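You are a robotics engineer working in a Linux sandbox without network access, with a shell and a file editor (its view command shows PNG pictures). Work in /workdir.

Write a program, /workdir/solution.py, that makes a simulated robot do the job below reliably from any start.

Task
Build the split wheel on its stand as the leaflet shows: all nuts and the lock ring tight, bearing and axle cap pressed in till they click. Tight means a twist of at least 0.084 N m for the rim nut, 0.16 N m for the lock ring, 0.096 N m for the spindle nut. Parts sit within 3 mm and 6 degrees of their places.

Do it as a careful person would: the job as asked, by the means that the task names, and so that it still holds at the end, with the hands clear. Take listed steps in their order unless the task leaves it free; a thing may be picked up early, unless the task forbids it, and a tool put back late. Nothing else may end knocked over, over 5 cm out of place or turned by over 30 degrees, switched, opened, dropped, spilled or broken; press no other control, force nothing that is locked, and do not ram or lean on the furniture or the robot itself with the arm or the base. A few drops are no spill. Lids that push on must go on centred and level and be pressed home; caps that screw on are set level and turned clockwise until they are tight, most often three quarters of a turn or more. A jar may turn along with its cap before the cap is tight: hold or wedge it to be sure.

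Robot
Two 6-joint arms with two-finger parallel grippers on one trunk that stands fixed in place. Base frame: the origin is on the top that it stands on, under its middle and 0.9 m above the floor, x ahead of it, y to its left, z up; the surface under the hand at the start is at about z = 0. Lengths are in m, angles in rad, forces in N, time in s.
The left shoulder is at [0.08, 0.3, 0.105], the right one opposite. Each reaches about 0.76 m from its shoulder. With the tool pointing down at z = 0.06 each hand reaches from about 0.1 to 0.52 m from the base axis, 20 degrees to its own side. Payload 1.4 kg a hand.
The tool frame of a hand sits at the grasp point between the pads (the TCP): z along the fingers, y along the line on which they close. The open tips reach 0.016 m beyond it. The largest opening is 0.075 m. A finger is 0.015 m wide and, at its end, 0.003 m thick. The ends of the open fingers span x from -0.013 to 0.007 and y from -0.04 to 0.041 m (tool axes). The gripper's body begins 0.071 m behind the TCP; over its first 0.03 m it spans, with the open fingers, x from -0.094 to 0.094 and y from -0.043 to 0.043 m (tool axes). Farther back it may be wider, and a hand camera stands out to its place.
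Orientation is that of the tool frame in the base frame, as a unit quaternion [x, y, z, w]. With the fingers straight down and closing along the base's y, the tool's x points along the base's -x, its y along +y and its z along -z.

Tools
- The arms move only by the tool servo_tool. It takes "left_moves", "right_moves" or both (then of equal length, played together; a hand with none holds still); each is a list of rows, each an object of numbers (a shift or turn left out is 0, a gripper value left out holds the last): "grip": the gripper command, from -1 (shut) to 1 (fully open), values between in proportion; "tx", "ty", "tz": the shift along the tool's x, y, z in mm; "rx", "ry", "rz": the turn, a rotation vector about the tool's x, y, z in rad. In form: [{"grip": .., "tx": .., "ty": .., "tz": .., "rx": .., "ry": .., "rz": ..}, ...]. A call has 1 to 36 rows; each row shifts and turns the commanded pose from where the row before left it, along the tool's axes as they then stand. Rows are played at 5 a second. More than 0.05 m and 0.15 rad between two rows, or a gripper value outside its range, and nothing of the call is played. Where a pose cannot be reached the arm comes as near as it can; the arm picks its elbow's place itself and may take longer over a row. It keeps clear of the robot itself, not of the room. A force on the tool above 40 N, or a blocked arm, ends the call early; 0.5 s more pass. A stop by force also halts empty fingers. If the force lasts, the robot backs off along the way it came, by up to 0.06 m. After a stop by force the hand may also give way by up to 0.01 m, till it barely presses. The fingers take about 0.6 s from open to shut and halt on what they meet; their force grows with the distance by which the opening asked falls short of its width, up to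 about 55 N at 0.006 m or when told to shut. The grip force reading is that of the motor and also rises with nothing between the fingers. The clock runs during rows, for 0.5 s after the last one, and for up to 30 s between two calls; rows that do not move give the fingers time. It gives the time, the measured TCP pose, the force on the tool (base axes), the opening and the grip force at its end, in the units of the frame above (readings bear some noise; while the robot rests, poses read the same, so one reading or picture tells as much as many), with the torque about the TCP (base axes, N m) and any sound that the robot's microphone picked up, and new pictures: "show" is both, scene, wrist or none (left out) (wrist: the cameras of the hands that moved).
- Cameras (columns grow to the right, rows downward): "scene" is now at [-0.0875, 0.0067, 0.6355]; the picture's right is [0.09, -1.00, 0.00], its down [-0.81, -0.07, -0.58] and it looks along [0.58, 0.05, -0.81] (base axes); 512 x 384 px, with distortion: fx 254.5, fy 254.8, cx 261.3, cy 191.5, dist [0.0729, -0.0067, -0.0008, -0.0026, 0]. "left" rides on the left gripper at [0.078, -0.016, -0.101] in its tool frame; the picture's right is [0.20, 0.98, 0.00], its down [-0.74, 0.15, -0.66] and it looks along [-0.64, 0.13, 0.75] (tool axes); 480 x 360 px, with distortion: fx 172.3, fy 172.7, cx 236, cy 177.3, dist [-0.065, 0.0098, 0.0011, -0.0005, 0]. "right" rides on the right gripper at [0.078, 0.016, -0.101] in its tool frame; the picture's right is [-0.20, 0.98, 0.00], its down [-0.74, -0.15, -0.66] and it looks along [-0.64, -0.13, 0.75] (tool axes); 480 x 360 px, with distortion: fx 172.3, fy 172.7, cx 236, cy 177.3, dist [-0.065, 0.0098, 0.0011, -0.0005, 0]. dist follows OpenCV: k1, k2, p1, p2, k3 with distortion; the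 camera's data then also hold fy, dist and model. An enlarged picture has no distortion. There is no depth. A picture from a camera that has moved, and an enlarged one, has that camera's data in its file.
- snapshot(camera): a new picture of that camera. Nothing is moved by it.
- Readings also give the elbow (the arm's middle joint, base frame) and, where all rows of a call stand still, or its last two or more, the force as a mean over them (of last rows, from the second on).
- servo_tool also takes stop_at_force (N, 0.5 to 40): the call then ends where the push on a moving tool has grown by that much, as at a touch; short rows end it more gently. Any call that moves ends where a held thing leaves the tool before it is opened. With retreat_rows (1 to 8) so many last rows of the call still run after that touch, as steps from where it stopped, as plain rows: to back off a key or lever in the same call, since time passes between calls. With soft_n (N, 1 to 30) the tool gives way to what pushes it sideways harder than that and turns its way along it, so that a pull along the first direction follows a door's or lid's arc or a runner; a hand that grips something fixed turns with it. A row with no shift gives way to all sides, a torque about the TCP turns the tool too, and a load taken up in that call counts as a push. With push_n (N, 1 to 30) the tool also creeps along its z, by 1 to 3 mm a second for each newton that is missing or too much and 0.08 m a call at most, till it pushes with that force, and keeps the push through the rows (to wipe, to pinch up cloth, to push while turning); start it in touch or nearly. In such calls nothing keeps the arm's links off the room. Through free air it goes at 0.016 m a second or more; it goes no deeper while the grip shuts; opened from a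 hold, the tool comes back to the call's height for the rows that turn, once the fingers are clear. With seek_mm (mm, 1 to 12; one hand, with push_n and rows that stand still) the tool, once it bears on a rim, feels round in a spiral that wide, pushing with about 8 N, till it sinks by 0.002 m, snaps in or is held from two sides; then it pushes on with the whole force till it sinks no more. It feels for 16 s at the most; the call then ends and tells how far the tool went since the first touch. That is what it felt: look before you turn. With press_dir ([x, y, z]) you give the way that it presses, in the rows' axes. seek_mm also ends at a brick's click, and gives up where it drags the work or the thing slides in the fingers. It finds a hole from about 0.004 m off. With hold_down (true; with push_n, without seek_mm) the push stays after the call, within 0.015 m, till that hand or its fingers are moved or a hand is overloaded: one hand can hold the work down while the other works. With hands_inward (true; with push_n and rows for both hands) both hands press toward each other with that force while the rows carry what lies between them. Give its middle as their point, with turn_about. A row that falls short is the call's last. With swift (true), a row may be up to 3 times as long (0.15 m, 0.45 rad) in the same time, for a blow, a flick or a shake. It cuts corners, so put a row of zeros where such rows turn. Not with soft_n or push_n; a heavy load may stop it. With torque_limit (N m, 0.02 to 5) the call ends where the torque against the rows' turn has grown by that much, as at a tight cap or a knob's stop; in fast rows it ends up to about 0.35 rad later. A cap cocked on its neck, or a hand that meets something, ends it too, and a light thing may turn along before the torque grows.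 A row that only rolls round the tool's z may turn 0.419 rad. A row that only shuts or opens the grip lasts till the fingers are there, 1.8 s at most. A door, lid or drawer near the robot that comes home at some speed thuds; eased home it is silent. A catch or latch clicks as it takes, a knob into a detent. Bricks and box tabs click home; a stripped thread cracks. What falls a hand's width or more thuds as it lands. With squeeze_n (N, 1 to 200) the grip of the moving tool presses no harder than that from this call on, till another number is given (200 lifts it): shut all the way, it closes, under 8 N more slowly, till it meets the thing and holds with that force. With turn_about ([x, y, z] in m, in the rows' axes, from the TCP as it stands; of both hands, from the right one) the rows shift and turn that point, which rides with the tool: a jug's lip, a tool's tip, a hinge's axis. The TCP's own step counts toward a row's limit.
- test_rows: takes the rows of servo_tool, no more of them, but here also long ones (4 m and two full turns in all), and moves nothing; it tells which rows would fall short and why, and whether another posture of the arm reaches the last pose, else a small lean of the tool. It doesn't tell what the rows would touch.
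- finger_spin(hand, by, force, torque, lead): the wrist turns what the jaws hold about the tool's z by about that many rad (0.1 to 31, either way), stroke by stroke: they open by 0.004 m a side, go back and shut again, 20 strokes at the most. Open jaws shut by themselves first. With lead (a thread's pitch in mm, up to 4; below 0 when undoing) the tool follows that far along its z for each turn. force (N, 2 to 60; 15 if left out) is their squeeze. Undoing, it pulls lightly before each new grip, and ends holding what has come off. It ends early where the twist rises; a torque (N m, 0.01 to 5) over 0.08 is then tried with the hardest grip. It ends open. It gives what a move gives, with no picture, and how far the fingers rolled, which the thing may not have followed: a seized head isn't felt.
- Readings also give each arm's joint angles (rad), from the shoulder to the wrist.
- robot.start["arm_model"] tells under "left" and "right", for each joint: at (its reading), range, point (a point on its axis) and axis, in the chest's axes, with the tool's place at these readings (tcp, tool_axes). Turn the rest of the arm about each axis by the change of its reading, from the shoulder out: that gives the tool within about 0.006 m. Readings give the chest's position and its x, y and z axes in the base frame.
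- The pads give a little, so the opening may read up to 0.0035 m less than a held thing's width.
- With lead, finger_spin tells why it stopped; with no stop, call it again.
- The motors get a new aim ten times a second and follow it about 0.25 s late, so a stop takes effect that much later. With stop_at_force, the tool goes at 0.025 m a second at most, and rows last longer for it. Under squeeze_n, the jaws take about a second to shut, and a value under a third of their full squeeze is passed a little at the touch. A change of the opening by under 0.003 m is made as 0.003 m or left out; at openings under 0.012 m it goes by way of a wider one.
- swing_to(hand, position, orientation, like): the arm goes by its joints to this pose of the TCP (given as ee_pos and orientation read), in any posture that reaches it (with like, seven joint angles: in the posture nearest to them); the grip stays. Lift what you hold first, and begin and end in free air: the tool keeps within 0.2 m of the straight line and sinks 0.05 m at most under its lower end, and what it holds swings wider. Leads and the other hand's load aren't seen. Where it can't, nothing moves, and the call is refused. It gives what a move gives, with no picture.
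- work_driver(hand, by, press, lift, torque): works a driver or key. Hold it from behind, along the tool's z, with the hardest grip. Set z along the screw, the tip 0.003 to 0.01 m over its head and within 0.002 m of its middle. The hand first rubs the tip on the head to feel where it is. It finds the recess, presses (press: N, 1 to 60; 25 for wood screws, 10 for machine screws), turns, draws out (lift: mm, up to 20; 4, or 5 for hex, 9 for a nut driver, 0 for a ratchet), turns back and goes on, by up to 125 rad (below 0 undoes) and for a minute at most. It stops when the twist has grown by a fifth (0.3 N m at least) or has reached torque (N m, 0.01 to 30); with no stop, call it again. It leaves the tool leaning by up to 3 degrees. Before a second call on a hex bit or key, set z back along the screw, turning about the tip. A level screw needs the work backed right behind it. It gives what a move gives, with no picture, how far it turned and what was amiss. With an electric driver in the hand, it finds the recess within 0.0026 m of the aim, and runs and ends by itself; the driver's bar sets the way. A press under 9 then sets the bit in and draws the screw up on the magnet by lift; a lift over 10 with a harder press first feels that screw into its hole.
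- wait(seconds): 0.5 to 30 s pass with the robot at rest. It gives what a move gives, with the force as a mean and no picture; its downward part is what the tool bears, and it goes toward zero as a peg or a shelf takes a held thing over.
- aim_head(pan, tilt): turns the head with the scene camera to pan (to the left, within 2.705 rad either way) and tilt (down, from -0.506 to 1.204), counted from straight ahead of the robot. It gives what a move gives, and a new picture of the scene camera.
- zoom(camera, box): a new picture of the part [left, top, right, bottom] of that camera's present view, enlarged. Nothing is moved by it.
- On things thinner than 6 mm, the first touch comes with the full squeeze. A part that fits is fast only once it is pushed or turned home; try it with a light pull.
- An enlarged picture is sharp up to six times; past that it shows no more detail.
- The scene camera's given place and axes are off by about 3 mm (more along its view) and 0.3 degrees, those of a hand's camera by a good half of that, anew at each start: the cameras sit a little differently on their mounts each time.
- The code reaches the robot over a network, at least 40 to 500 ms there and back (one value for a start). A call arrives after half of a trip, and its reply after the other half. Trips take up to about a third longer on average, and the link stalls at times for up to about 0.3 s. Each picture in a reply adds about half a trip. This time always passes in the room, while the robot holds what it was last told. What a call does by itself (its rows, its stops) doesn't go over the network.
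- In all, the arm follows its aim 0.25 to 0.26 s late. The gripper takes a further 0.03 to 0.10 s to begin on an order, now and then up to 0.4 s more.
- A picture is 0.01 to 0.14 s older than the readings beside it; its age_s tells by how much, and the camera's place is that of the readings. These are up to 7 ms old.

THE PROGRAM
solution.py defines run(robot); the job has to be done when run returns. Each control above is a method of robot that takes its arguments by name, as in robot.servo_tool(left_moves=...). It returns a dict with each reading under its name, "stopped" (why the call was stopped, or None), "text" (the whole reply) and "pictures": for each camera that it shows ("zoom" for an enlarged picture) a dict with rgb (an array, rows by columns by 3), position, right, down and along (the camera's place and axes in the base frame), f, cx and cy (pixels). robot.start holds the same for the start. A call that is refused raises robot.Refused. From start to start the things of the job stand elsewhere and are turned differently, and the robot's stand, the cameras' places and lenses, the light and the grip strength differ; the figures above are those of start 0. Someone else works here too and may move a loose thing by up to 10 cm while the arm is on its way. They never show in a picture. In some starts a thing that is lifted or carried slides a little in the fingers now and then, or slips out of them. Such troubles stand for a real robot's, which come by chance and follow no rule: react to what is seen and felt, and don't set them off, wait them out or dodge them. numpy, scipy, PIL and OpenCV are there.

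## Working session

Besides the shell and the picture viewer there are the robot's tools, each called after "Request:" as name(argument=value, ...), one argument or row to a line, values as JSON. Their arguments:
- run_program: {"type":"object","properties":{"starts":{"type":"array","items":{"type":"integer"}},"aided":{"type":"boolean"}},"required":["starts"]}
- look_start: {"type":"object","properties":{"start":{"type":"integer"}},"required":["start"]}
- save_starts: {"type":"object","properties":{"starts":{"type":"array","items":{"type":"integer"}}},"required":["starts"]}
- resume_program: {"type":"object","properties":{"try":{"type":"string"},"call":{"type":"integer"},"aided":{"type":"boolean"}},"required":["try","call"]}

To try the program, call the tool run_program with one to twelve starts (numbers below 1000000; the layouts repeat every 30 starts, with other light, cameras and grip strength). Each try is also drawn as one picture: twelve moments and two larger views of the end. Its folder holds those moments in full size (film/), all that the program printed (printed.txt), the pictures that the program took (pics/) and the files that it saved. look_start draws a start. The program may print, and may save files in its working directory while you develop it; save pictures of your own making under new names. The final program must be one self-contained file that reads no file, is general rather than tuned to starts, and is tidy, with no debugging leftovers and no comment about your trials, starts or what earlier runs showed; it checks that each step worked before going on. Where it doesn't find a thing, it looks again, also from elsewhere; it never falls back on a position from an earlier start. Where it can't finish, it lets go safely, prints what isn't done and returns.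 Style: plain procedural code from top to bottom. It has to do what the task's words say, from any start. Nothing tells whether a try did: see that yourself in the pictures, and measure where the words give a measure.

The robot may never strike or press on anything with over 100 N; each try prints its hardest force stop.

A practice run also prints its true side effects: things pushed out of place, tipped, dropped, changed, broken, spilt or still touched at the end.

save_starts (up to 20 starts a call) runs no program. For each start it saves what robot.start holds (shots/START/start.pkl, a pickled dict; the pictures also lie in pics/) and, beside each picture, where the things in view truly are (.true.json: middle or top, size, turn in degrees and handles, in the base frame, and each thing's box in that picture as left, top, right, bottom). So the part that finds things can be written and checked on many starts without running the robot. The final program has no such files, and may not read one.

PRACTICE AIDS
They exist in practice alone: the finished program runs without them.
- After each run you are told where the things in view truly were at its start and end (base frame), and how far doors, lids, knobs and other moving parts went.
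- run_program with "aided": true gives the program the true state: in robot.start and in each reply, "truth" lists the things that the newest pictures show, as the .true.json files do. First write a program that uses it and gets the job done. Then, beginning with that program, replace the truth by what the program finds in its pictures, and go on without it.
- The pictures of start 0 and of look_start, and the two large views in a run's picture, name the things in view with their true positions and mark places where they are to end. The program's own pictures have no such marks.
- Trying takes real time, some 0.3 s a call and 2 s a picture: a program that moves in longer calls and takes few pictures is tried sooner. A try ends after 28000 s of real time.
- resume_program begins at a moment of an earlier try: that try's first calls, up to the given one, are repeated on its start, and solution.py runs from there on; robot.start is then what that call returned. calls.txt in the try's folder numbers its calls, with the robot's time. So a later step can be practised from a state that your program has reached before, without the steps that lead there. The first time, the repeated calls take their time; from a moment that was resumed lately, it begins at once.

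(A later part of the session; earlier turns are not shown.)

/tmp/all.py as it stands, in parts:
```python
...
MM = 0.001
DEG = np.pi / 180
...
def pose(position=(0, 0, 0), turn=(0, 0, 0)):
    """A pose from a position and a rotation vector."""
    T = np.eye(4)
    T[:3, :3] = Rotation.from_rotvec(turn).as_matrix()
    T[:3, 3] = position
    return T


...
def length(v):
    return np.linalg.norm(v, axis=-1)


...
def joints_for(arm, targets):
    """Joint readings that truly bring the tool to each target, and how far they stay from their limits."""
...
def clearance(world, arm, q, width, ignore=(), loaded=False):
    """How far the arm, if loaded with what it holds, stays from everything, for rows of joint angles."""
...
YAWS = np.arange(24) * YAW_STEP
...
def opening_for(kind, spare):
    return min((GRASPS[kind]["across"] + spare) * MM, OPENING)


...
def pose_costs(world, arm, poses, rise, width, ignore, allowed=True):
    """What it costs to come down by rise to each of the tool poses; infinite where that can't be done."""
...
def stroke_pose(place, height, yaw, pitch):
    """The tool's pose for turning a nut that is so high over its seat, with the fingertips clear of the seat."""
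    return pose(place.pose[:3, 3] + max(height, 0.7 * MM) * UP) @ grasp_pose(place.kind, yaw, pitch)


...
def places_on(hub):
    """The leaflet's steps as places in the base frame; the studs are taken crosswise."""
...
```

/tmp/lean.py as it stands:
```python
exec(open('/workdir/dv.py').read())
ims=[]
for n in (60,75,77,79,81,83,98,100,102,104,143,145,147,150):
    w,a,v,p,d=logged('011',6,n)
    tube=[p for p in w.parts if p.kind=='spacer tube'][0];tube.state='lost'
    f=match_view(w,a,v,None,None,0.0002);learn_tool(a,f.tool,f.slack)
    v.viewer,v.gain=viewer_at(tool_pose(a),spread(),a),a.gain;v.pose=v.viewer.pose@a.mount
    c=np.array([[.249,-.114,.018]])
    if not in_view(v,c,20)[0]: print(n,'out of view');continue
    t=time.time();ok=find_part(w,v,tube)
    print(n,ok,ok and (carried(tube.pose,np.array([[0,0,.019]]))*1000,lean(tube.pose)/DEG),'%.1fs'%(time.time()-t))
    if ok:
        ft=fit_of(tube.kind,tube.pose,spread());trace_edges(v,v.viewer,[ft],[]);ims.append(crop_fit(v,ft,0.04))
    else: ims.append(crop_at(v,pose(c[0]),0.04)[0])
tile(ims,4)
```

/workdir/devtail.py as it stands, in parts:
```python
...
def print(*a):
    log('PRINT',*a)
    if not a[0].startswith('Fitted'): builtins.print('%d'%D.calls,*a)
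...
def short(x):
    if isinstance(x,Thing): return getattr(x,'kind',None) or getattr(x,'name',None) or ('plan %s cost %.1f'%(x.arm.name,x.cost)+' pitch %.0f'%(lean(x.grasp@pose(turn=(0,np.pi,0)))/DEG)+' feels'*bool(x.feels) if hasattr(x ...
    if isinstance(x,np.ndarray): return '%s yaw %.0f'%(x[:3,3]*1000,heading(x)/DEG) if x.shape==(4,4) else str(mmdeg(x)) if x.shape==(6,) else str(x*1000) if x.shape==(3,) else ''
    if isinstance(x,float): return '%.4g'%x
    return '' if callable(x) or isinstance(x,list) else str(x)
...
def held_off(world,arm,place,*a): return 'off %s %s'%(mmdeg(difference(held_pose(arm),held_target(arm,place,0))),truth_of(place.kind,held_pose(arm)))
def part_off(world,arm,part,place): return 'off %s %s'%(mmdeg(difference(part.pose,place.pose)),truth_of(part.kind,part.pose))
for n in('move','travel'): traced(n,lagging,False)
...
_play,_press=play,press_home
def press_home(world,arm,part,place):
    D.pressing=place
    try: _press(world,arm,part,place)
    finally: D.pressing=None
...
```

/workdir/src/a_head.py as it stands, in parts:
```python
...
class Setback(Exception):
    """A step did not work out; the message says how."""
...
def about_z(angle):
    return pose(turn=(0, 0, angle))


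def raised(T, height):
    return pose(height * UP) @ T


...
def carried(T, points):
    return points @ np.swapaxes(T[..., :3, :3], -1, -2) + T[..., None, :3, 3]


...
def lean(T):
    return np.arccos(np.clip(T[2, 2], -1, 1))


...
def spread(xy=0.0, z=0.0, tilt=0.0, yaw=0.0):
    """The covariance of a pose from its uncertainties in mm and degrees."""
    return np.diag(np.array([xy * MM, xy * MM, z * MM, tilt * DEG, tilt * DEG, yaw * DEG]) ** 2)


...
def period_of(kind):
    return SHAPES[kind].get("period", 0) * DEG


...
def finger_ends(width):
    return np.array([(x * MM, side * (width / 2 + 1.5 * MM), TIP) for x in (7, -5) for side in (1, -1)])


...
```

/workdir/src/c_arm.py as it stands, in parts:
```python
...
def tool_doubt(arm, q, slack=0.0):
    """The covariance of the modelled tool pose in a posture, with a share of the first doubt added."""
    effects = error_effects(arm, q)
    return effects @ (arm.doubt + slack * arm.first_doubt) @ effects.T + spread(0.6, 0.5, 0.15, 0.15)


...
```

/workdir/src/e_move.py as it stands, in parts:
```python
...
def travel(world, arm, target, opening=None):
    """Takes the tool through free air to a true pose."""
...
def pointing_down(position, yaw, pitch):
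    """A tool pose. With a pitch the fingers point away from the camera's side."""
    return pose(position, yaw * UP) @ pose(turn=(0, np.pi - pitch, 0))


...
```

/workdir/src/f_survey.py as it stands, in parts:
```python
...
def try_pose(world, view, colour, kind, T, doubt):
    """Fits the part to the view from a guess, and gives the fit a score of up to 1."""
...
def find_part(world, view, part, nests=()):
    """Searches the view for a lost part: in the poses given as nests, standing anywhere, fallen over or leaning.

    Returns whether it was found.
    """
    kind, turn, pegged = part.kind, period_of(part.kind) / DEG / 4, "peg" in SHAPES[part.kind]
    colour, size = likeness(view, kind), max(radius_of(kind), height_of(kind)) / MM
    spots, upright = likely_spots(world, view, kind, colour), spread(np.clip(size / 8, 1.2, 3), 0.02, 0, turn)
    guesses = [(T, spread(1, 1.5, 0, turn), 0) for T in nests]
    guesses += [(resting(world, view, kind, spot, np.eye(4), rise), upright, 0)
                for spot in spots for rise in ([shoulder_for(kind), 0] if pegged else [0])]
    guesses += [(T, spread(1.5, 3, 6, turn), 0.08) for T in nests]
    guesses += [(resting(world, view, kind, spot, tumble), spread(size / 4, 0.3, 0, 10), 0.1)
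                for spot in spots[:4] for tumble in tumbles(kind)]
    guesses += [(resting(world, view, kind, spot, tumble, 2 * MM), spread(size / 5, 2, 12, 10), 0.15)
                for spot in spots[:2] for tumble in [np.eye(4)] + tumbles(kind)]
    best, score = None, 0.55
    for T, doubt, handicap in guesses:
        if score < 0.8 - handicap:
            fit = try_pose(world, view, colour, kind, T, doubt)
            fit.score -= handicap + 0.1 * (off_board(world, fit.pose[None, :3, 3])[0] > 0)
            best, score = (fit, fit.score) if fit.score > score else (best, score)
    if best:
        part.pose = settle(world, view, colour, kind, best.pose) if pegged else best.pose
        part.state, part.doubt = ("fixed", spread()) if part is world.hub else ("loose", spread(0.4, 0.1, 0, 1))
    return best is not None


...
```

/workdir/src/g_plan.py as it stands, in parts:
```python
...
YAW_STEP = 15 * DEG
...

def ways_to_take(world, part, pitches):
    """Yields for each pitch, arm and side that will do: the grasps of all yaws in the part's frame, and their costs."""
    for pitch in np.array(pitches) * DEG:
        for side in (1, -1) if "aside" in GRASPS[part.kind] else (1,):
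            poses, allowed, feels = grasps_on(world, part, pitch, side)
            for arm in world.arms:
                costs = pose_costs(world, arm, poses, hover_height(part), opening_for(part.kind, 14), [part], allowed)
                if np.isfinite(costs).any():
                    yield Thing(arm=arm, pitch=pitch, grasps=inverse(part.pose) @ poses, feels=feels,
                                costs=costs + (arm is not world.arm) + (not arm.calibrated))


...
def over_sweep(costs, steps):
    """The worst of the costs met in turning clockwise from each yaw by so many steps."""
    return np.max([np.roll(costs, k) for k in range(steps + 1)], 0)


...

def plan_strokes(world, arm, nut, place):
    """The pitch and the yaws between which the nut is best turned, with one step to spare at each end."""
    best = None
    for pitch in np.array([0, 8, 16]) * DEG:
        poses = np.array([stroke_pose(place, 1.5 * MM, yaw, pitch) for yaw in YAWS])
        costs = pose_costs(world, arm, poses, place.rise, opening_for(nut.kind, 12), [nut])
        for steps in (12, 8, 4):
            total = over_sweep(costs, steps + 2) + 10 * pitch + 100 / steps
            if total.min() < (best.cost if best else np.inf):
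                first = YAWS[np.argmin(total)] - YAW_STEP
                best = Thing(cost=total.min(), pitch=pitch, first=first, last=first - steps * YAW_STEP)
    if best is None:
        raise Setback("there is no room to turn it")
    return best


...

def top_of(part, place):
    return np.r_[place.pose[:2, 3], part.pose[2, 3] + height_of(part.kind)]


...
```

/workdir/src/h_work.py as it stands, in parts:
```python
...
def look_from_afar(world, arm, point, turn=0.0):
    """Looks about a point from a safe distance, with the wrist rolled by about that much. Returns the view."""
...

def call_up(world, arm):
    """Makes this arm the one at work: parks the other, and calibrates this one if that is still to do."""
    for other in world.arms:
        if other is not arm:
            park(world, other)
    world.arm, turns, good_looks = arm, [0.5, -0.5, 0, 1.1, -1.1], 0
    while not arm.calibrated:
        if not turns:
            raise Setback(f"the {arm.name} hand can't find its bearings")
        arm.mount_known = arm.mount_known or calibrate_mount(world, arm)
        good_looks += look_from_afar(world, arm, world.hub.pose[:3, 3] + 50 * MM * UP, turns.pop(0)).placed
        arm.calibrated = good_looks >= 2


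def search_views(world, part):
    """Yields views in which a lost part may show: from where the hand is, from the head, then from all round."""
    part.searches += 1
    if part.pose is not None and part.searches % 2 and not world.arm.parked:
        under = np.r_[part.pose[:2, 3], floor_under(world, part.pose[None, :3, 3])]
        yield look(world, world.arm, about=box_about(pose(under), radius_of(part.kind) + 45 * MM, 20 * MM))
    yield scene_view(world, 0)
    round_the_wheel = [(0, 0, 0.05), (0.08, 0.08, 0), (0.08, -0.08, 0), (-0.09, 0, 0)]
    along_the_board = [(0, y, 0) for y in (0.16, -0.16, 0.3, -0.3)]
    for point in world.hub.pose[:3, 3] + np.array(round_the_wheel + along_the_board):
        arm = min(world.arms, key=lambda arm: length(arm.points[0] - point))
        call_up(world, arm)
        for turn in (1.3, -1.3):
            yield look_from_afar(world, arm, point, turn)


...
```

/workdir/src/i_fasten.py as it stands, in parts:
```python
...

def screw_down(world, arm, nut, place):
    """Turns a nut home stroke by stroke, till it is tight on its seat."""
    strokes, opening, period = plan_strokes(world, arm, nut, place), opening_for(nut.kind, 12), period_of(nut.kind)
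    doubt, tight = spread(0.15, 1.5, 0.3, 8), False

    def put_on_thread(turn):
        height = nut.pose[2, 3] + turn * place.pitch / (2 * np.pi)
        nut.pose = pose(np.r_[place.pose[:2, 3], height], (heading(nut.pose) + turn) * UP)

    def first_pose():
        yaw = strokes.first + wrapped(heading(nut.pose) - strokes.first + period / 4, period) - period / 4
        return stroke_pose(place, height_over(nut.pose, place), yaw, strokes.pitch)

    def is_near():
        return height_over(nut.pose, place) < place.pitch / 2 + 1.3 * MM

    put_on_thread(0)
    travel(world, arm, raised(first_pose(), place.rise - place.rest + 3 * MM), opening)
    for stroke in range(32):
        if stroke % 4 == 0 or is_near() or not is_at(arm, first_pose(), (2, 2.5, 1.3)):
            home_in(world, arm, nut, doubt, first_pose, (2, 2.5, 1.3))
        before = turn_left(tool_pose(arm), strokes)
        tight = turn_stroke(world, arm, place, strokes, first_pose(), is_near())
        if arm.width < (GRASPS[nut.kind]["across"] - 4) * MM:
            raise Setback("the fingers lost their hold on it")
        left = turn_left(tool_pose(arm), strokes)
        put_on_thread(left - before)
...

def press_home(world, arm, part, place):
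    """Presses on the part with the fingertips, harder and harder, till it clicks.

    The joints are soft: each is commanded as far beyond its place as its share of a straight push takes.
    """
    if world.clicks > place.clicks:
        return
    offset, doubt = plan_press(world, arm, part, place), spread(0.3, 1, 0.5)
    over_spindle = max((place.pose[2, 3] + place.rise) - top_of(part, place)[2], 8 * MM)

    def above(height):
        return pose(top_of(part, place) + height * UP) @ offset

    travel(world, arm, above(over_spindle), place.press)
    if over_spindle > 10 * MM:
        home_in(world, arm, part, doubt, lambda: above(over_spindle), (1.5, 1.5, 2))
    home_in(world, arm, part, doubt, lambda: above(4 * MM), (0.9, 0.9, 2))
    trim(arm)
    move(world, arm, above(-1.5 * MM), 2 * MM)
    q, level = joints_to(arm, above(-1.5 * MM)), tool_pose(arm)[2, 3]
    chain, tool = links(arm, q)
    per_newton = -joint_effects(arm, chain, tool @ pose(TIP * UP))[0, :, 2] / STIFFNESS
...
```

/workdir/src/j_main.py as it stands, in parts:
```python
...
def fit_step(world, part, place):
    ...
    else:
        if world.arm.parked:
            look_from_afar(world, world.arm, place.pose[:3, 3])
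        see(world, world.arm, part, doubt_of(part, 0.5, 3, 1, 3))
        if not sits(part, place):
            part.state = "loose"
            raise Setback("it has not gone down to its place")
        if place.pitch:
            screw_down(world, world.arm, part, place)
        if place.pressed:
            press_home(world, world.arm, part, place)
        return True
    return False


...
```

View /tmp/m.png

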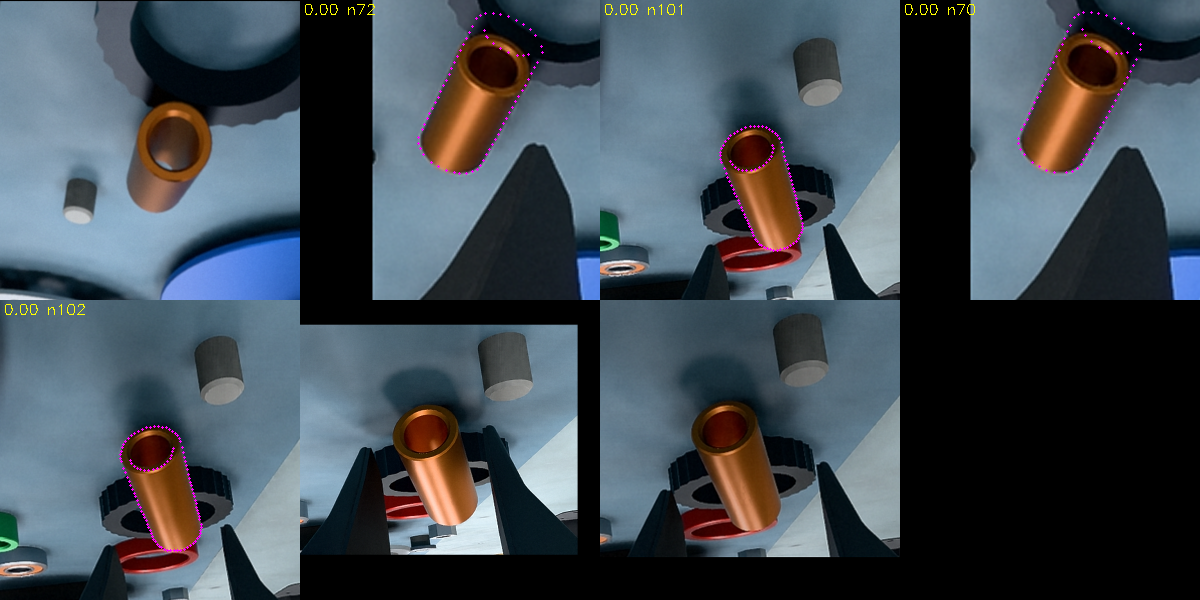

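```bash
cd /workdir && awk '$1>=144 && $1<=260' /tmp/mock0/log.txt | grep -v "^ *[0-9]* *[0-9.]* *> " | cut -c1-170 | sed -n 50,100p
```

```text
 180  326.6   TIGHTEN left rim nut strokes [16.0 60.0 -120.0]
 181  327.8    =swing left [349.6 133.8 88.9] yaw -112 rim nut -0.08727 0.06 {'squeeze_n': 200} -> None yaw -117.1 lag [0.00 0.00 0.00 0.00 0.00 -0.00] 
 182  328.8  =move left [349.9 133.7 88.9] yaw -117 {'opening': 0.025} -> None miss [0.00 -0.00 0.00 0.00 0.00 0.00] lag [0.00 -0.00 0.00] 
 182  328.8  WITHDRAW left
 183  330.8   =move left [349.9 133.7 112.9] yaw -117 -> None miss [0.00 -0.00 0.00 0.00 0.00 -0.00] lag [-0.00 -0.00 0.00] 
 184  330.8 =screw_down  -> None off [0.00 0.00 -0.09 0.00 0.00 2.6]  
 184  330.8 RESULT rim nut [0.00 0.00 -0.09 0.00 0.00 2.6] 
 184  330.8 PRINT Fitted: rim nut.
 184  330.8 CHECKPOINT rim nut
 184  330.8 =plan_carry rim nut rim nut -> plan left cost 4.6 pitch 35  
 184  330.8 TAKE rim nut plan left cost 4.6 pitch 35
 184  330.8  CALL_UP left
 184  330.8   PARK right
 185  337.0  =travel left [394.3 -14.5 50.1] yaw -0 0.027 -> None miss [-0.00 -0.00 0.00 -0.00 -0.00 -0.00] lag [-0.00 -0.00 0.00] 
 187  339.8  =move left [394.3 -14.5 27.6] yaw -0 -> None miss [0.00 0.00 0.00 -0.00 -0.00 0.00] lag [0.00 -0.00 0.00] 
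 187  339.8  HOME_IN left rim nut (2, 2.5, 1.5)
 190  343.8  =move left [394.3 -14.5 55.1] yaw -0 0.006 -> None miss [0.00 -0.00 -0.00 -0.00 0.00 -0.00] lag [0.00 -0.00 0.00] 
 191  343.8 DELIVER left rim nut
 191  343.8  =plan_goal left rim nut -> [277.9 59.4 70.0] yaw -15  
 192  347.2  =travel left [270.7 61.3 106.9] yaw -15 -> None miss [-0.00 0.00 -0.00 -0.00 -0.00 -0.00] lag [-0.00 -0.00 0.00] 
 192  347.2  LINE_UP left rim nut 0.0158 0.0008
 194  350.4   =move left [270.7 61.3 104.4] yaw -15 {'run_up': np.True_} -> None miss [-0.00 -0.00 0.00 -0.00 0.00 0.00] lag [-0.00 -0.00 -0.00] 
 195  350.4  =line_up  -> None off [0.00 0.00 15.8 0.00 -0.00 0.00]  
 195  350.4  SINK_TO left rim nut 0.0053 0.0037
 196  353.0   =move left [270.7 61.3 93.9] yaw -15 0.005 -> None miss [-0.00 0.00 -0.00 -0.00 -0.00 -0.00] lag [-0.00 -0.00 0.00] 
 197  353.0   sunk? True [-0.00 0.00 -0.00 -0.00 -0.00 -0.00]
 197  353.0  =sink_to  -> True off [0.00 -0.00 5.3 0.00 0.00 0.00]  
 198  356.2  =swing left [270.7 61.3 92.4] yaw -15 rim nut -1.047 0.14 {'torque_limit': 0.26} -> None yaw -74.7 lag [-0.00 -0.00 -0.00 -0.00 -0.00 -0.00] 
 198  356.2  LET_GO left placed [277.9 59.4 77.4] yaw -75
 199  357.2   =move left [276.0 66.6 92.2] yaw -75 {'opening': 0.02} -> None miss [0.00 -0.00 0.00 -0.00 -0.00 -0.00] lag [-0.00 -0.00 -0.00] 
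 199  357.2   WITHDRAW left
 200  359.2    =move left [276.0 66.6 116.2] yaw -75 -> None miss [-0.00 -0.00 -0.00 -0.00 -0.00 -0.00] lag [-0.00 -0.00 -0.00] 
 201  359.2 SCREW_DOWN left rim nut rim nut
 201  359.2  =plan_strokes left rim nut rim nut -> strokes [0.00 330.0 210.0]  
 202  363.0  =travel left [277.9 59.4 108.8] yaw -75 0.025 -> None miss [0.00 -0.00 0.00 0.00 0.00 -0.00] lag [-0.00 -0.00 -0.00] 
 202  363.0  HOME_IN left rim nut (2, 2.5, 1.3)
 204  365.6   =move left [277.9 59.4 94.9] yaw -75 {'run_up': np.False_} -> None miss [0.00 -0.00 0.00 0.00 0.00 0.00] lag [-0.00 -0.00 -0.00] 
 205  365.6  TURN_STROKE left rim nut strokes [0.00 330.0 210.0] [277.9 59.4 94.9] yaw -75 False
 206  368.8   =swing left [277.9 59.4 94.9] yaw -75 rim nut -1.314 0.35 0 {'torque_limit': 0.13, 'squeeze_n': 30} -> None yaw -150.0 lag [-0.00 -0.00 -0.00 -0.00 -0.00 -0
 207  371.0  =swing left [277.9 59.4 94.6] yaw -150 rim nut 2.094 0.42 0.025 -> None yaw -30.0 lag [-0.00 -0.00 -0.00 -0.00 -0.00 -0.00] 
 207  371.0  TURN_STROKE left rim nut strokes [0.00 330.0 210.0] [277.9 59.4 94.6] yaw -30 False
 208  373.8   =swing left [277.9 59.4 94.6] yaw -30 rim nut -2.094 0.35 0 {'torque_limit': 0.13, 'squeeze_n': 30} -> None yaw -150.0 lag [-0.00 -0.00 -0.00 -0.00 -0.00 -0
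 209  376.0  =swing left [277.9 59.4 94.2] yaw -150 rim nut 2.094 0.42 0.025 -> None yaw -30.0 lag [-0.00 -0.00 -0.00 -0.00 -0.00 -0.00] 
 209  376.0  TURN_STROKE left rim nut strokes [0.00 330.0 210.0] [277.9 59.4 94.2] yaw -30 False
 210  378.8   =swing left [277.9 59.4 94.2] yaw -30 rim nut -2.094 0.35 0 {'torque_limit': 0.13, 'squeeze_n': 30} -> None yaw -150.0 lag [0.00 -0.00 -0.00 -0.00 -0.00 -0.
 211  381.0  =swing left [277.9 59.4 93.8] yaw -150 rim nut 2.094 0.42 0.025 -> None yaw -30.0 lag [-0.00 0.00 -0.00 0.00 -0.00 -0.00] 
 211  381.0  TURN_STROKE left rim nut strokes [0.00 330.0 210.0] [277.9 59.4 93.8] yaw -30 False
 212  383.8   =swing left [277.9 59.4 93.8] yaw -30 rim nut -2.094 0.35 0 {'torque_limit': 0.13, 'squeeze_n': 30} -> None yaw -150.0 lag [0.00 -0.00 -0.00 -0.00 -0.00 -0.
 213  386.0  =swing left [277.9 59.4 93.4] yaw -150 rim nut 2.094 0.42 0.025 -> None yaw -30.0 lag [-0.00 -0.00 -0.00 0.00 -0.00 -0.00] 
 213  386.0  HOME_IN left rim nut (2, 2.5, 1.3)
 214  386.0  TURN_STROKE left rim nut strokes [0.00 330.0 210.0] [277.9 59.4 93.4] yaw -30 False
```

```bash
cd /workdir && ls /tmp/mock0/cp*.pkl | tail -3; cat > /tmp/lr.py <<'E'
exec(open('/workdir/dv.py').read())
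f=sorted(glob.glob('/tmp/mock0/cp*.pkl'))[-1];w=pickle.load(open(f,'rb'));a=w.arms[0]
places=places_on(w.hub.pose)
for place in [p for p in places if p.pitch]:
    nut=min([p for p in w.parts if p.kind==place.kind],key=lambda p:length((p.pose-place.pose)[:3,3]))
    hide=[p for p in w.parts if p.state=='placed' and p.pose[2,3]>place.pose[2,3]+.004]
    print(place.kind,place.pose[:3,3]*1000)
    for arm in w.arms:
      for pitch in (0,8,16):
        poses=np.array([stroke_pose(place,1.5*MM,y,pitch*DEG) for y in YAWS])
        q,room=joints_for(arm,poses);g=clearance(w,arm,q,opening_for(nut.kind,12),[nut]+hide)
        c=pose_costs(w,arm,poses,place.rise,opening_for(nut.kind,12),[nut]+hide)
        print(' ',arm.name[0],pitch,'cost',' '.join('%4.1f'%x for x in c))
        if arm is a: print('        gap',' '.join('%4.1f'%x for x in g*1000))
E
python3 /tmp/lr.py
```

```text
/tmp/mock0/cp0391.pkl
/tmp/mock0/cp0410.pkl
/tmp/mock0/cp0429.pkl
rim nut [348.28 130.52  70.  ]
  l 0 cost  4.3  3.0  3.7  0.8  0.9  1.0  2.3  inf  inf  inf  inf  inf  inf  inf  inf  1.8  inf  inf  inf  1.2  0.5  0.5  3.5  2.1
        gap  1.8  2.7  2.2  5.0  5.0  5.0  5.0  5.0  5.0  5.0  5.0  5.0 -1.3 -2.3 -4.3  2.9 -4.5 -2.0 -1.5  5.0  5.0  5.0  2.2  3.6
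  l 8 cost  0.5  0.5  0.6  0.7  0.9  1.1  5.1  inf  inf  inf  inf  inf  inf  inf  inf  1.3  inf  inf  inf  0.7  0.5  0.4  0.4  0.4
        gap  5.0  5.0  5.0  5.0  5.0  5.0  5.0  5.0  5.0  5.0  5.0  1.0  0.9 -3.3 -4.3  5.0 -4.8 -3.0  0.9  5.0  5.0  5.0  5.0  5.0
  l 16 cost  0.5  0.5  0.6  0.7  0.9  1.3  inf  inf  inf  inf  inf  inf  inf  inf  inf  1.3  1.1  2.9  1.7  0.5  0.4  0.4  0.4  0.8
        gap  5.0  5.0  5.0  5.0  5.0  5.0  5.0  3.2  5.0  5.0 -7.5 -14.3 -14.0 -6.6  3.9  5.0  3.9  2.3  2.3  5.0  5.0  5.0  5.0  3.4
  r 0 cost  inf  inf  inf  inf  inf  inf  inf  inf  inf  inf  inf  inf  inf  inf  inf  inf  inf  inf  inf  inf  inf  inf  inf  inf
  r 8 cost  inf  inf  inf  inf  inf  inf  inf  inf  inf  inf  inf  inf  inf  inf  inf  inf  inf  inf  inf  inf  inf  inf  inf  inf
  r 16 cost  inf  inf  inf  inf  inf  inf  inf  inf  inf  inf  inf  inf  inf  inf  inf  inf  inf  inf  inf  inf  inf  inf  inf  inf
rim nut [277.95  59.43  70.  ]
  l 0 cost  inf  inf  inf  1.6  inf  inf  inf  inf  inf  inf  inf  inf  inf  1.5  1.0  0.8  0.7  0.6  0.6  0.5  0.5  0.5  0.5  1.1
        gap -1.3 -2.3 -4.3  2.9 -4.5 -2.0 -1.5  5.0  5.0  5.0  5.0  5.0  5.0  5.0  5.0  5.0  5.0  5.0  5.0  5.0  5.0  5.0  5.0  5.0
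  l 8 cost  4.7  inf  inf  1.1  inf  inf  inf  inf  inf  inf  inf  inf  inf  2.6  1.0  0.9  0.7  0.6  0.5  0.4  0.4  0.4  0.4  0.7
        gap  0.9 -3.3 -4.3  5.0 -4.8 -3.0  0.9  5.0  5.0  5.0  5.0  5.0  5.0  5.0  5.0  5.0  5.0  5.0  5.0  5.0  5.0  5.0  5.0  5.0
  l 16 cost  1.5  3.0  1.0  1.0  1.7  inf  inf  inf  inf  inf  inf  inf  inf  7.0  1.2  0.9  0.7  0.6  0.5  0.9  0.4  0.4  0.4  0.5
        gap  2.5  2.3  3.9  5.0  3.9  2.3  2.3  5.0  5.0  5.0  5.0  3.4  5.0  5.0  5.0  5.0  5.0  5.0  5.0  3.2  5.0  5.0  5.0  5.0
  r 0 cost  inf  inf  inf  inf  inf  inf  inf  3.7  2.0  1.4  1.3  1.3  3.4  inf  inf  inf  inf  inf  inf  inf  2.2  1.3  1.3  2.0
  r 8 cost  4.9  inf  inf  0.7  inf  inf  inf  0.9  0.8  1.0  1.4  1.9  7.0  inf  inf  inf  inf  inf  inf  inf  4.0  1.8  1.3  1.2
  r 16 cost  1.6  2.9  0.6  0.4  0.6  2.5  1.6  0.6  0.6  0.9  1.7  5.2  inf  inf  inf  inf  inf  inf  inf  inf  inf  3.9  1.5  0.8
rim nut [277.57 130.14  70.  ]
  l 0 cost  inf  1.2  0.7  0.8  0.9  1.2  8.6  inf  inf  inf  inf  inf  inf  6.6  1.1  0.9  0.8  1.2  inf  inf  inf  1.2  inf  inf
        gap -1.5  5.0  5.0  5.0  5.0  5.0  5.0  5.0  5.0  5.0  5.0  5.0  5.0  5.0  5.0  5.0  5.0  5.0 -1.3 -2.3 -4.3  2.9 -4.5 -2.0
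  l 8 cost  inf  0.8  0.7  0.8  1.0  1.5  inf  inf  inf  inf  inf  inf  inf  inf  1.4  1.0  0.8  0.9  4.7  inf  inf  0.6  inf  inf
        gap  0.9  5.0  5.0  5.0  5.0  5.0  5.0  5.0  5.0  5.0  5.0  5.0  5.0  5.0  5.0  5.0  5.0  5.0  0.9 -3.3 -4.3  5.0 -4.8 -3.0
  l 16 cost  1.6  0.6  0.7  0.8  1.1  3.4  inf  inf  inf  inf  inf  inf  inf  inf  2.5  1.0  0.8  0.7  1.6  2.8  0.6  0.4  0.6  2.5
        gap  2.3  5.0  5.0  5.0  5.0  3.4  5.0  5.0  5.0  5.0  5.0  5.0  5.0  3.2  5.0  5.0  5.0  5.0  2.5  2.3  3.9  5.0  3.9  2.3
  r 0 cost  inf  inf  inf  inf  inf  inf  inf  inf  inf  inf  inf  inf  inf  inf  inf  inf  inf  inf  inf  inf  inf  inf  inf  inf
  r 8 cost  inf  inf  inf  inf  inf  inf  inf  inf  inf  inf  inf  inf  inf  inf  inf  inf  inf  inf  inf  inf  inf  inf  inf  inf
  r 16 cost  7.0  1.2  0.6  0.5  0.4  0.9  0.6  0.8  2.5  inf  inf  inf  inf  inf  inf  inf  inf  inf  inf  inf  inf  inf  inf  inf
rim nut [348.66  59.81  70.  ]
  l 0 cost  1.6  2.3  4.1  0.9  1.0  1.9  inf  inf  inf  inf  inf  inf  inf  7.9  1.2  1.0  0.9  0.8  0.7  0.7  0.8  0.8  4.0  2.4
        gap  4.7  3.6  2.1  5.0  5.0  5.0 -1.3 -2.3 -4.3  2.9 -4.5 -2.0 -1.5  5.0  5.0  5.0  5.0  5.0  5.0  5.0  5.0  5.0  2.1  3.5
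  l 8 cost  0.5  0.6  0.7  0.9  1.1  2.2  inf  inf  inf  inf  inf  inf  inf  inf  1.3  1.0  0.8  0.7  0.6  0.5  0.4  0.4  0.4  0.4
        gap  5.0  5.0  5.0  5.0  5.0  5.0  0.9 -3.3 -4.3  5.0 -4.8 -3.0  0.9  5.0  5.0  5.0  5.0  5.0  5.0  5.0  5.0  5.0  5.0  5.0
  l 16 cost  0.5  1.1  0.7  0.9  1.3  3.9  inf  inf  inf  inf  inf  inf  inf  inf  2.2  1.2  0.8  1.1  0.6  0.5  0.4  0.4  0.4  0.4
        gap  5.0  3.2  5.0  5.0  5.0  5.0  2.5  2.3  3.9  5.0 -7.6 -14.4 -14.1 -6.8  5.0  5.0  5.0  3.4  5.0  5.0  5.0  5.0  5.0  5.0
  r 0 cost  inf  inf  inf  inf  inf  inf  inf  inf  inf  inf  inf  inf  inf  inf  inf  inf  inf  inf  inf  inf  2.9  5.5  inf  inf
  r 8 cost  4.8  4.0  3.7  3.5  3.5  3.9  8.3  inf  inf  inf  inf  inf  inf  inf  inf  inf  inf  inf  inf  inf  inf  inf  inf  6.0
  r 16 cost  0.7  1.0  0.4  0.4  0.4  0.4  1.5  3.1  1.7  6.4  inf  inf  inf  inf  inf  inf  inf  inf  inf  inf  inf  inf  4.7  1.2
lock ring [313.11  94.98  95.  ]
  l 0 cost  1.3  1.2  1.1  1.1  1.2  1.3  inf  inf  inf  inf  inf  inf  inf  6.7  1.3  1.2  1.1  1.1  1.2  1.4  1.5  1.6  1.6  1.5
        gap  6.6  6.6  6.6  6.6  6.6  6.6  6.6  6.6  6.6  6.6  6.6  6.6  6.6  6.6  6.6  6.6  6.6  6.6  6.6  6.6  6.6  6.6  6.6  6.6
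  l 8 cost  0.3  0.5  0.7  1.1  1.7  2.7  inf  inf  inf  inf  inf  inf  inf  inf  2.4  1.5  1.0  0.6  0.4  0.3  0.2  0.2  0.2  0.3
        gap  7.0  7.0  7.0  7.0  7.0  7.0  7.0  7.0  7.0  7.0  7.0  7.0  7.0  7.0  7.0  7.0  7.0  7.0  7.0  7.0  7.0  7.0  7.0  7.0
  l 16 cost  0.2  0.4  0.6  1.1  3.0  inf  inf  inf  inf  inf  inf  inf  inf  inf  inf  2.4  1.0  0.5  0.3  0.2  0.2  0.1  0.1  0.2
        gap  7.1  7.1  7.1  7.1  7.1  7.1  7.1  7.1  7.1  7.1  7.1  7.1  7.1  7.1  7.1  7.1  7.1  7.1  7.1  7.1  7.1  7.1  7.1  7.1
  r 0 cost  inf  inf  inf  inf  inf  inf  inf  inf  inf  inf  inf  inf  inf  inf  inf  inf  inf  inf  inf  inf  inf  inf  inf  inf
  r 8 cost  inf  inf  inf  inf  inf  inf  inf  inf  inf  inf  inf  inf  inf  inf  inf  inf  inf  inf  inf  inf  inf  inf  inf  inf
  r 16 cost  inf  inf  inf  inf  inf  inf  inf  inf  inf  inf  inf  inf  inf  inf  inf  inf  inf  inf  inf  inf  inf  inf  inf  inf
spindle nut [313.11  94.98 118.  ]
  l 0 cost  2.0  1.8  1.6  1.5  1.5  1.6  inf  inf  inf  inf  inf  inf  inf  6.9  1.6  1.5  1.5  1.6  1.8  2.0  2.2  2.3  2.3  2.2
        gap  9.5  9.5  9.5  9.5  9.5  9.5  9.5  9.5  9.5  9.5  9.5  9.5  9.5  9.5  9.5  9.5  9.5  9.5  9.5  9.5  9.5  9.5  9.5  9.5
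  l 8 cost  0.6  0.7  1.0  1.5  2.3  3.5  inf  inf  inf  inf  inf  inf  inf  inf  3.2  2.1  1.4  0.9  0.7  0.5  0.5  0.4  0.4  0.5
        gap  9.5  9.5  9.5  9.5  9.5  9.5  9.5  9.5  9.5  9.5  9.5  9.5  9.5  9.5  9.5  9.5  9.5  9.5  9.5  9.5  9.5  9.5  9.5  9.5
  l 16 cost  0.4  0.5  0.8  1.6  4.1  inf  inf  inf  inf  inf  inf  inf  inf  inf  inf  3.3  1.3  0.7  0.5  0.4  0.3  0.3  0.3  0.3
        gap  9.5  9.5  9.5  9.5  9.5  9.5  9.5  9.5  9.5  9.5  9.5  9.5  9.5  9.5  9.5  9.5  9.5  9.5  9.5  9.5  9.5  9.5  9.5  9.5
  r 0 cost  inf  inf  inf  inf  inf  inf  inf  inf  inf  inf  inf  inf  inf  inf  inf  inf  inf  inf  inf  inf  inf  inf  inf  inf
  r 8 cost  inf  inf  inf  inf  inf  inf  inf  inf  inf  inf  inf  inf  inf  inf  inf  inf  inf  inf  inf  inf  inf  inf  inf  inf
  r 16 cost  inf  inf  inf  inf  inf  inf  inf  inf  inf  inf  inf  inf  inf  inf  inf  inf  inf  inf  inf  inf  inf  inf  inf  inf
```

```bash
cd /workdir && grep -E "plan_carry lock" /tmp/mock0/log.txt; python3 - <<'E'
def sub(path,old,new,count=1):
    s=open(path).read()
    assert s.count(old)>=1,(path,old)
    assert count!=1 or s.count(old)==1,(path,old,s.count(old))
    open(path,'w').write(s.replace(old,new))
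A,C,D,E,F,G,H,I,J=['src/'+n for n in 'a_head.py c_arm.py d_look.py e_move.py f_survey.py g_plan.py h_work.py i_fasten.py j_main.py'.split()]
s=open(G).read()
a,b=s.index('def plan_strokes'),s.index('def top_of')
s=s[:a]+'''def plan_strokes(world, nut, place):
    """The arm, the pitch and the yaws between which the nut is best turned, with one step to spare at each end."""
    best = None
    for pitch in np.array([0, 8, 16, 24]) * DEG:
        poses = np.array([stroke_pose(place, 1.5 * MM, yaw, pitch) for yaw in YAWS])
        for arm in world.arms:
            costs = pose_costs(world, arm, poses, place.rise, opening_for(nut.kind, 12), [nut])
            for steps in (12, 8, 4):
                total = over_sweep(costs, steps + 2) + 10 * pitch + 100 / steps + 5 * change_cost(world, arm)
                if total.min() < (best.cost if best else np.inf):
                    first = YAWS[np.argmin(total)] - YAW_STEP
                    best = Thing(cost=total.min(), arm=arm, pitch=pitch, first=first, last=first - steps * YAW_STEP)
    if best is None:
        raise Setback("there is no room to turn it")
    return best


def plan_press(world, part, place):
    """The arm, and its tool's pose about the middle of the part's top, for pressing on it with the two fingertips."""
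    best, least = None, np.inf
    for pitch in np.array([2, 6, 10, 15, 20, 26]) * DEG:
        T = pointing_down((0, 0, 0), 0, pitch)
        ends = carried(T, finger_ends(0))
        T[:3, 3] = -ends[np.argmin(ends[:, 2])] * [min(pitch / (6 * DEG), 1), 0, 1]
        poses = np.array([about_z(yaw) @ T for yaw in YAWS])
        for arm in world.arms:
            costs = pose_costs(world, arm, pose(top_of(part, place)) @ poses, 12 * MM, place.press,
                               [part] + [world.hub] * (place.press == 0))
            costs += 6 * pitch + 15 * length((place.pose[:3, 3] - arm.points[1])[:2]) + change_cost(world, arm) / 2
            if costs.min() < least:
                best, least = (arm, poses[np.argmin(costs)]), costs.min()
    if best is None:
        raise Setback("there is no room to press it")
    return best


'''+s[b:]
open(G,'w').write(s)
sub(G,'''def ways_to_take(''','''def change_cost(world, arm):
    return (arm is not world.arm) + (not arm.calibrated)


def ways_to_take(''')
sub(G,'costs=costs + (arm is not world.arm) + (not arm.calibrated))','costs=costs + change_cost(world, arm))')
sub(I,'''def screw_down(world, arm, nut, place):''','''def screw_down(world, nut, place):''')
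sub(I,'''    strokes, opening, period = plan_strokes(world, arm, nut, place), opening_for(nut.kind, 12), period_of(nut.kind)
    doubt, tight = spread(0.15, 1.5, 0.3, 8), False
''','''    strokes, opening, period = plan_strokes(world, nut, place), opening_for(nut.kind, 12), period_of(nut.kind)
    arm, doubt, tight = strokes.arm, spread(0.15, 1.5, 0.3, 8), False
''')
sub(I,'''    travel(world, arm, raised(first_pose(), place.rise - place.rest + 3 * MM), opening)
''','''    approach(world, arm, raised(first_pose(), place.rise - place.rest + 3 * MM), place.pose, opening)
''')
sub(I,'def press_home(world, arm, part, place):','def press_home(world, part, place):')
sub(I,'    offset, doubt = plan_press(world, arm, part, place), spread(0.3, 1, 0.5)','    (arm, offset), doubt = plan_press(world, part, place), spread(0.3, 1, 0.5)')
sub(I,'    travel(world, arm, above(over_spindle), place.press)','    approach(world, arm, above(over_spindle), place.pose, place.press)')
sub(J,'screw_down(world, world.arm, part, place)','screw_down(world, part, place)')
sub(J,'press_home(world, world.arm, part, place)','press_home(world, part, place)')
sub(H,'''    call_up(world, arm)
    if np.trace(tool_doubt(arm, joints_for(arm, above)[0][0])[:3, :3]) > (4.5 * MM) ** 2:
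        look_from_afar(world, arm, planned[:3, 3], joints_for(arm, above)[0][0, 5])
    travel(world, arm, above, opening_for(kind, 14))
''','''    approach(world, arm, above, planned, opening_for(kind, 14))
''')
sub(H,'''def search_views(''','''def approach(world, arm, target, work, opening):
    """Takes an empty hand to a pose near its work, with a look from afar first where the arm is not well known."""
    call_up(world, arm)
    q = joints_for(arm, target)[0][0]
    if np.trace(tool_doubt(arm, q)[:3, :3]) > (4.5 * MM) ** 2:
        look_from_afar(world, arm, work[:3, 3], q[5])
    travel(world, arm, target, opening)


def search_views(''')
sub(F,'''    if best:
        part.pose = settle''','''    if best and lean(best.pose) > 30 * DEG:
        fit = try_pose(world, view, colour, kind, best.pose, spread(size / 8, 2.5, 12, 5))
        best = fit if fit.score > best.score + 0.2 else best
    if best:
        part.pose = settle''')
s=open('devtail.py').read()
s=s.replace("def part_off(world,arm,part,place)","def part_off(world,part,place)").replace("def press_home(world,arm,part,place)","def press_home(world,part,place)").replace("_press(world,arm,part,place)","_press(world,part,place)")
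s=s.replace("'strokes %s'%np.degrees([x.pitch,x.first,x.last])","'strokes %s %s'%(x.arm.name,np.degrees([x.pitch,x.first,x.last]))")
s=s.replace("    if isinstance(x,float)","    if isinstance(x,tuple): return ' '.join(map(short,x))\n    if isinstance(x,float)")
open('devtail.py','w').write(s)
E
./mk.sh devtail.py;export OMP_NUM_THREADS=1 OPENBLAS_NUM_THREADS=1; (python3 mock.py 0 > /tmp/mock0.out 2>&1 &  python3 /tmp/lean.py | grep -v out; wait); cat /tmp/mock0.out; grep -E "RESULT|MOCK|plan_(carry|press|strokes)" /tmp/mock0/log.txt | cut -c1-150 | tail -36
```

```text
 429  833.0 =plan_carry lock ring lock ring -> plan right cost 2.5 pitch 22  
2201 solution.py
60 False False 3.8s
102 True (array([[ 252.17, -111.33,   21.51]]), np.float64(71.22727998297921)) 1.3s
104 True (array([[ 251.86, -111.13,   22.78]]), np.float64(71.84598749409467)) 2.7s
143 True (array([[ 252.26, -111.76,   21.02]]), np.float64(71.22714675536899)) 0.5s
145 True (array([[ 252.16, -113.55,   23.77]]), np.float64(74.41228796019993)) 2.9s
147 False False 3.0s
150 False False 3.1s
614 Trouble with the axle cap: it did not click.
627 Trouble with the axle cap: it did not click.
640 Trouble with the axle cap: it did not click.
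653 Trouble with the axle cap: it did not click.
666 Trouble with the axle cap: it did not click.
679 Trouble with the axle cap: it did not click.
681 Stopped, since the axle cap could not be fitted. Not done: axle cap.
end 682 1305.599999999993
sim time 1305.599999999993 cpu 65.16504073143005
 184  330.8 RESULT rim nut [0.00 0.00 -0.09 0.00 0.00 2.6] 
 184  330.8 =plan_carry rim nut rim nut -> plan left cost 4.6 pitch 35  
 201  359.2  =plan_strokes rim nut rim nut -> strokes left [0.00 330.0 210.0]  
 254  474.4 RESULT rim nut [0.00 0.00 0.21 0.00 0.00 14.9] 
 254  474.4 =plan_carry rim nut rim nut -> plan left cost 2.9 pitch 10  
 269  501.0  =plan_strokes rim nut rim nut -> strokes left [16.0 45.0 -135.0]  
 309  603.0 RESULT rim nut [0.00 0.00 -0.08 0.00 0.00 66.2] 
 309  603.0 =plan_carry rim nut rim nut -> plan right cost 6.0 pitch 35  
 333  649.0  =plan_strokes rim nut rim nut -> strokes left [8.0 45.0 -135.0]  
 372  752.8 RESULT rim nut [0.00 0.00 0.14 0.00 0.00 84.0] 
 372  752.8 =plan_carry disc spacer disc spacer -> plan left cost 2.2 pitch 10  
 391  781.6 RESULT disc spacer [0.00 0.00 0.00 0.00 0.00 60.0] 
 391  781.6 =plan_carry brake rotor brake rotor -> plan left cost 2.7 pitch 35  
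 410  810.8 RESULT brake rotor [0.00 0.00 0.00 0.00 0.00 30.0] 
 410  810.8 =plan_carry lock ring lock ring -> plan left cost 1.7 pitch 10  
 428  839.2  =plan_strokes lock ring lock ring -> strokes left [0.00 45.0 -135.0]  
 458  917.2 RESULT lock ring [0.00 0.00 0.06 0.00 0.00 166.0] 
 458  917.2 =plan_carry spacer tube spacer tube -> plan left cost 2.1 pitch 16  
 474  945.4 RESULT spacer tube [0.00 0.00 0.00 0.00 0.00 30.0] 
 474  945.4 =plan_carry hub bearing hub bearing -> plan left cost 2.6 pitch 0  
 490  972.0  =plan_press hub bearing hub bearing -> left [1.5 -1.5 16.2] yaw -45  
 501  990.0 RESULT hub bearing [0.00 0.00 2.0 0.00 0.00 -30.0] 
 501  990.0 =plan_carry axle spacer axle spacer -> plan left cost 2.7 pitch 10  
 517 1014.4 RESULT axle spacer [0.00 0.00 0.00 0.00 0.00 15.0] 
 517 1014.4 =plan_carry wide washer wide washer -> plan left cost 2.5 pitch 16  
 533 1037.6 RESULT wide washer [0.00 0.00 0.00 0.00 0.00 0.00] 
 533 1037.6 =plan_carry spindle nut spindle nut -> plan left cost 2.5 pitch 10  
 550 1065.0  =plan_strokes spindle nut spindle nut -> strokes left [0.00 45.0 -135.0]  
 590 1170.8 RESULT spindle nut [0.00 0.00 0.11 0.00 0.00 50.5] 
 590 1170.8 =plan_carry axle cap axle cap -> plan left cost 4.8 pitch 42  
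 604 1193.2  =plan_press axle cap axle cap -> left [2.9 -2.9 17.0] yaw -45  
 617 1212.2  =plan_press axle cap axle cap -> left [2.9 -2.9 17.0] yaw -45  
 630 1230.0  =plan_press axle cap axle cap -> left [2.9 -2.9 17.0] yaw -45  
 643 1247.8  =plan_press axle cap axle cap -> left [2.9 -2.9 17.0] yaw -45  
 656 1265.6  =plan_press axle cap axle cap -> left [2.9 -2.9 17.0] yaw -45  
 669 1283.4  =plan_press axle cap axle cap -> left [2.9 -2.9 17.0] yaw -45  
```

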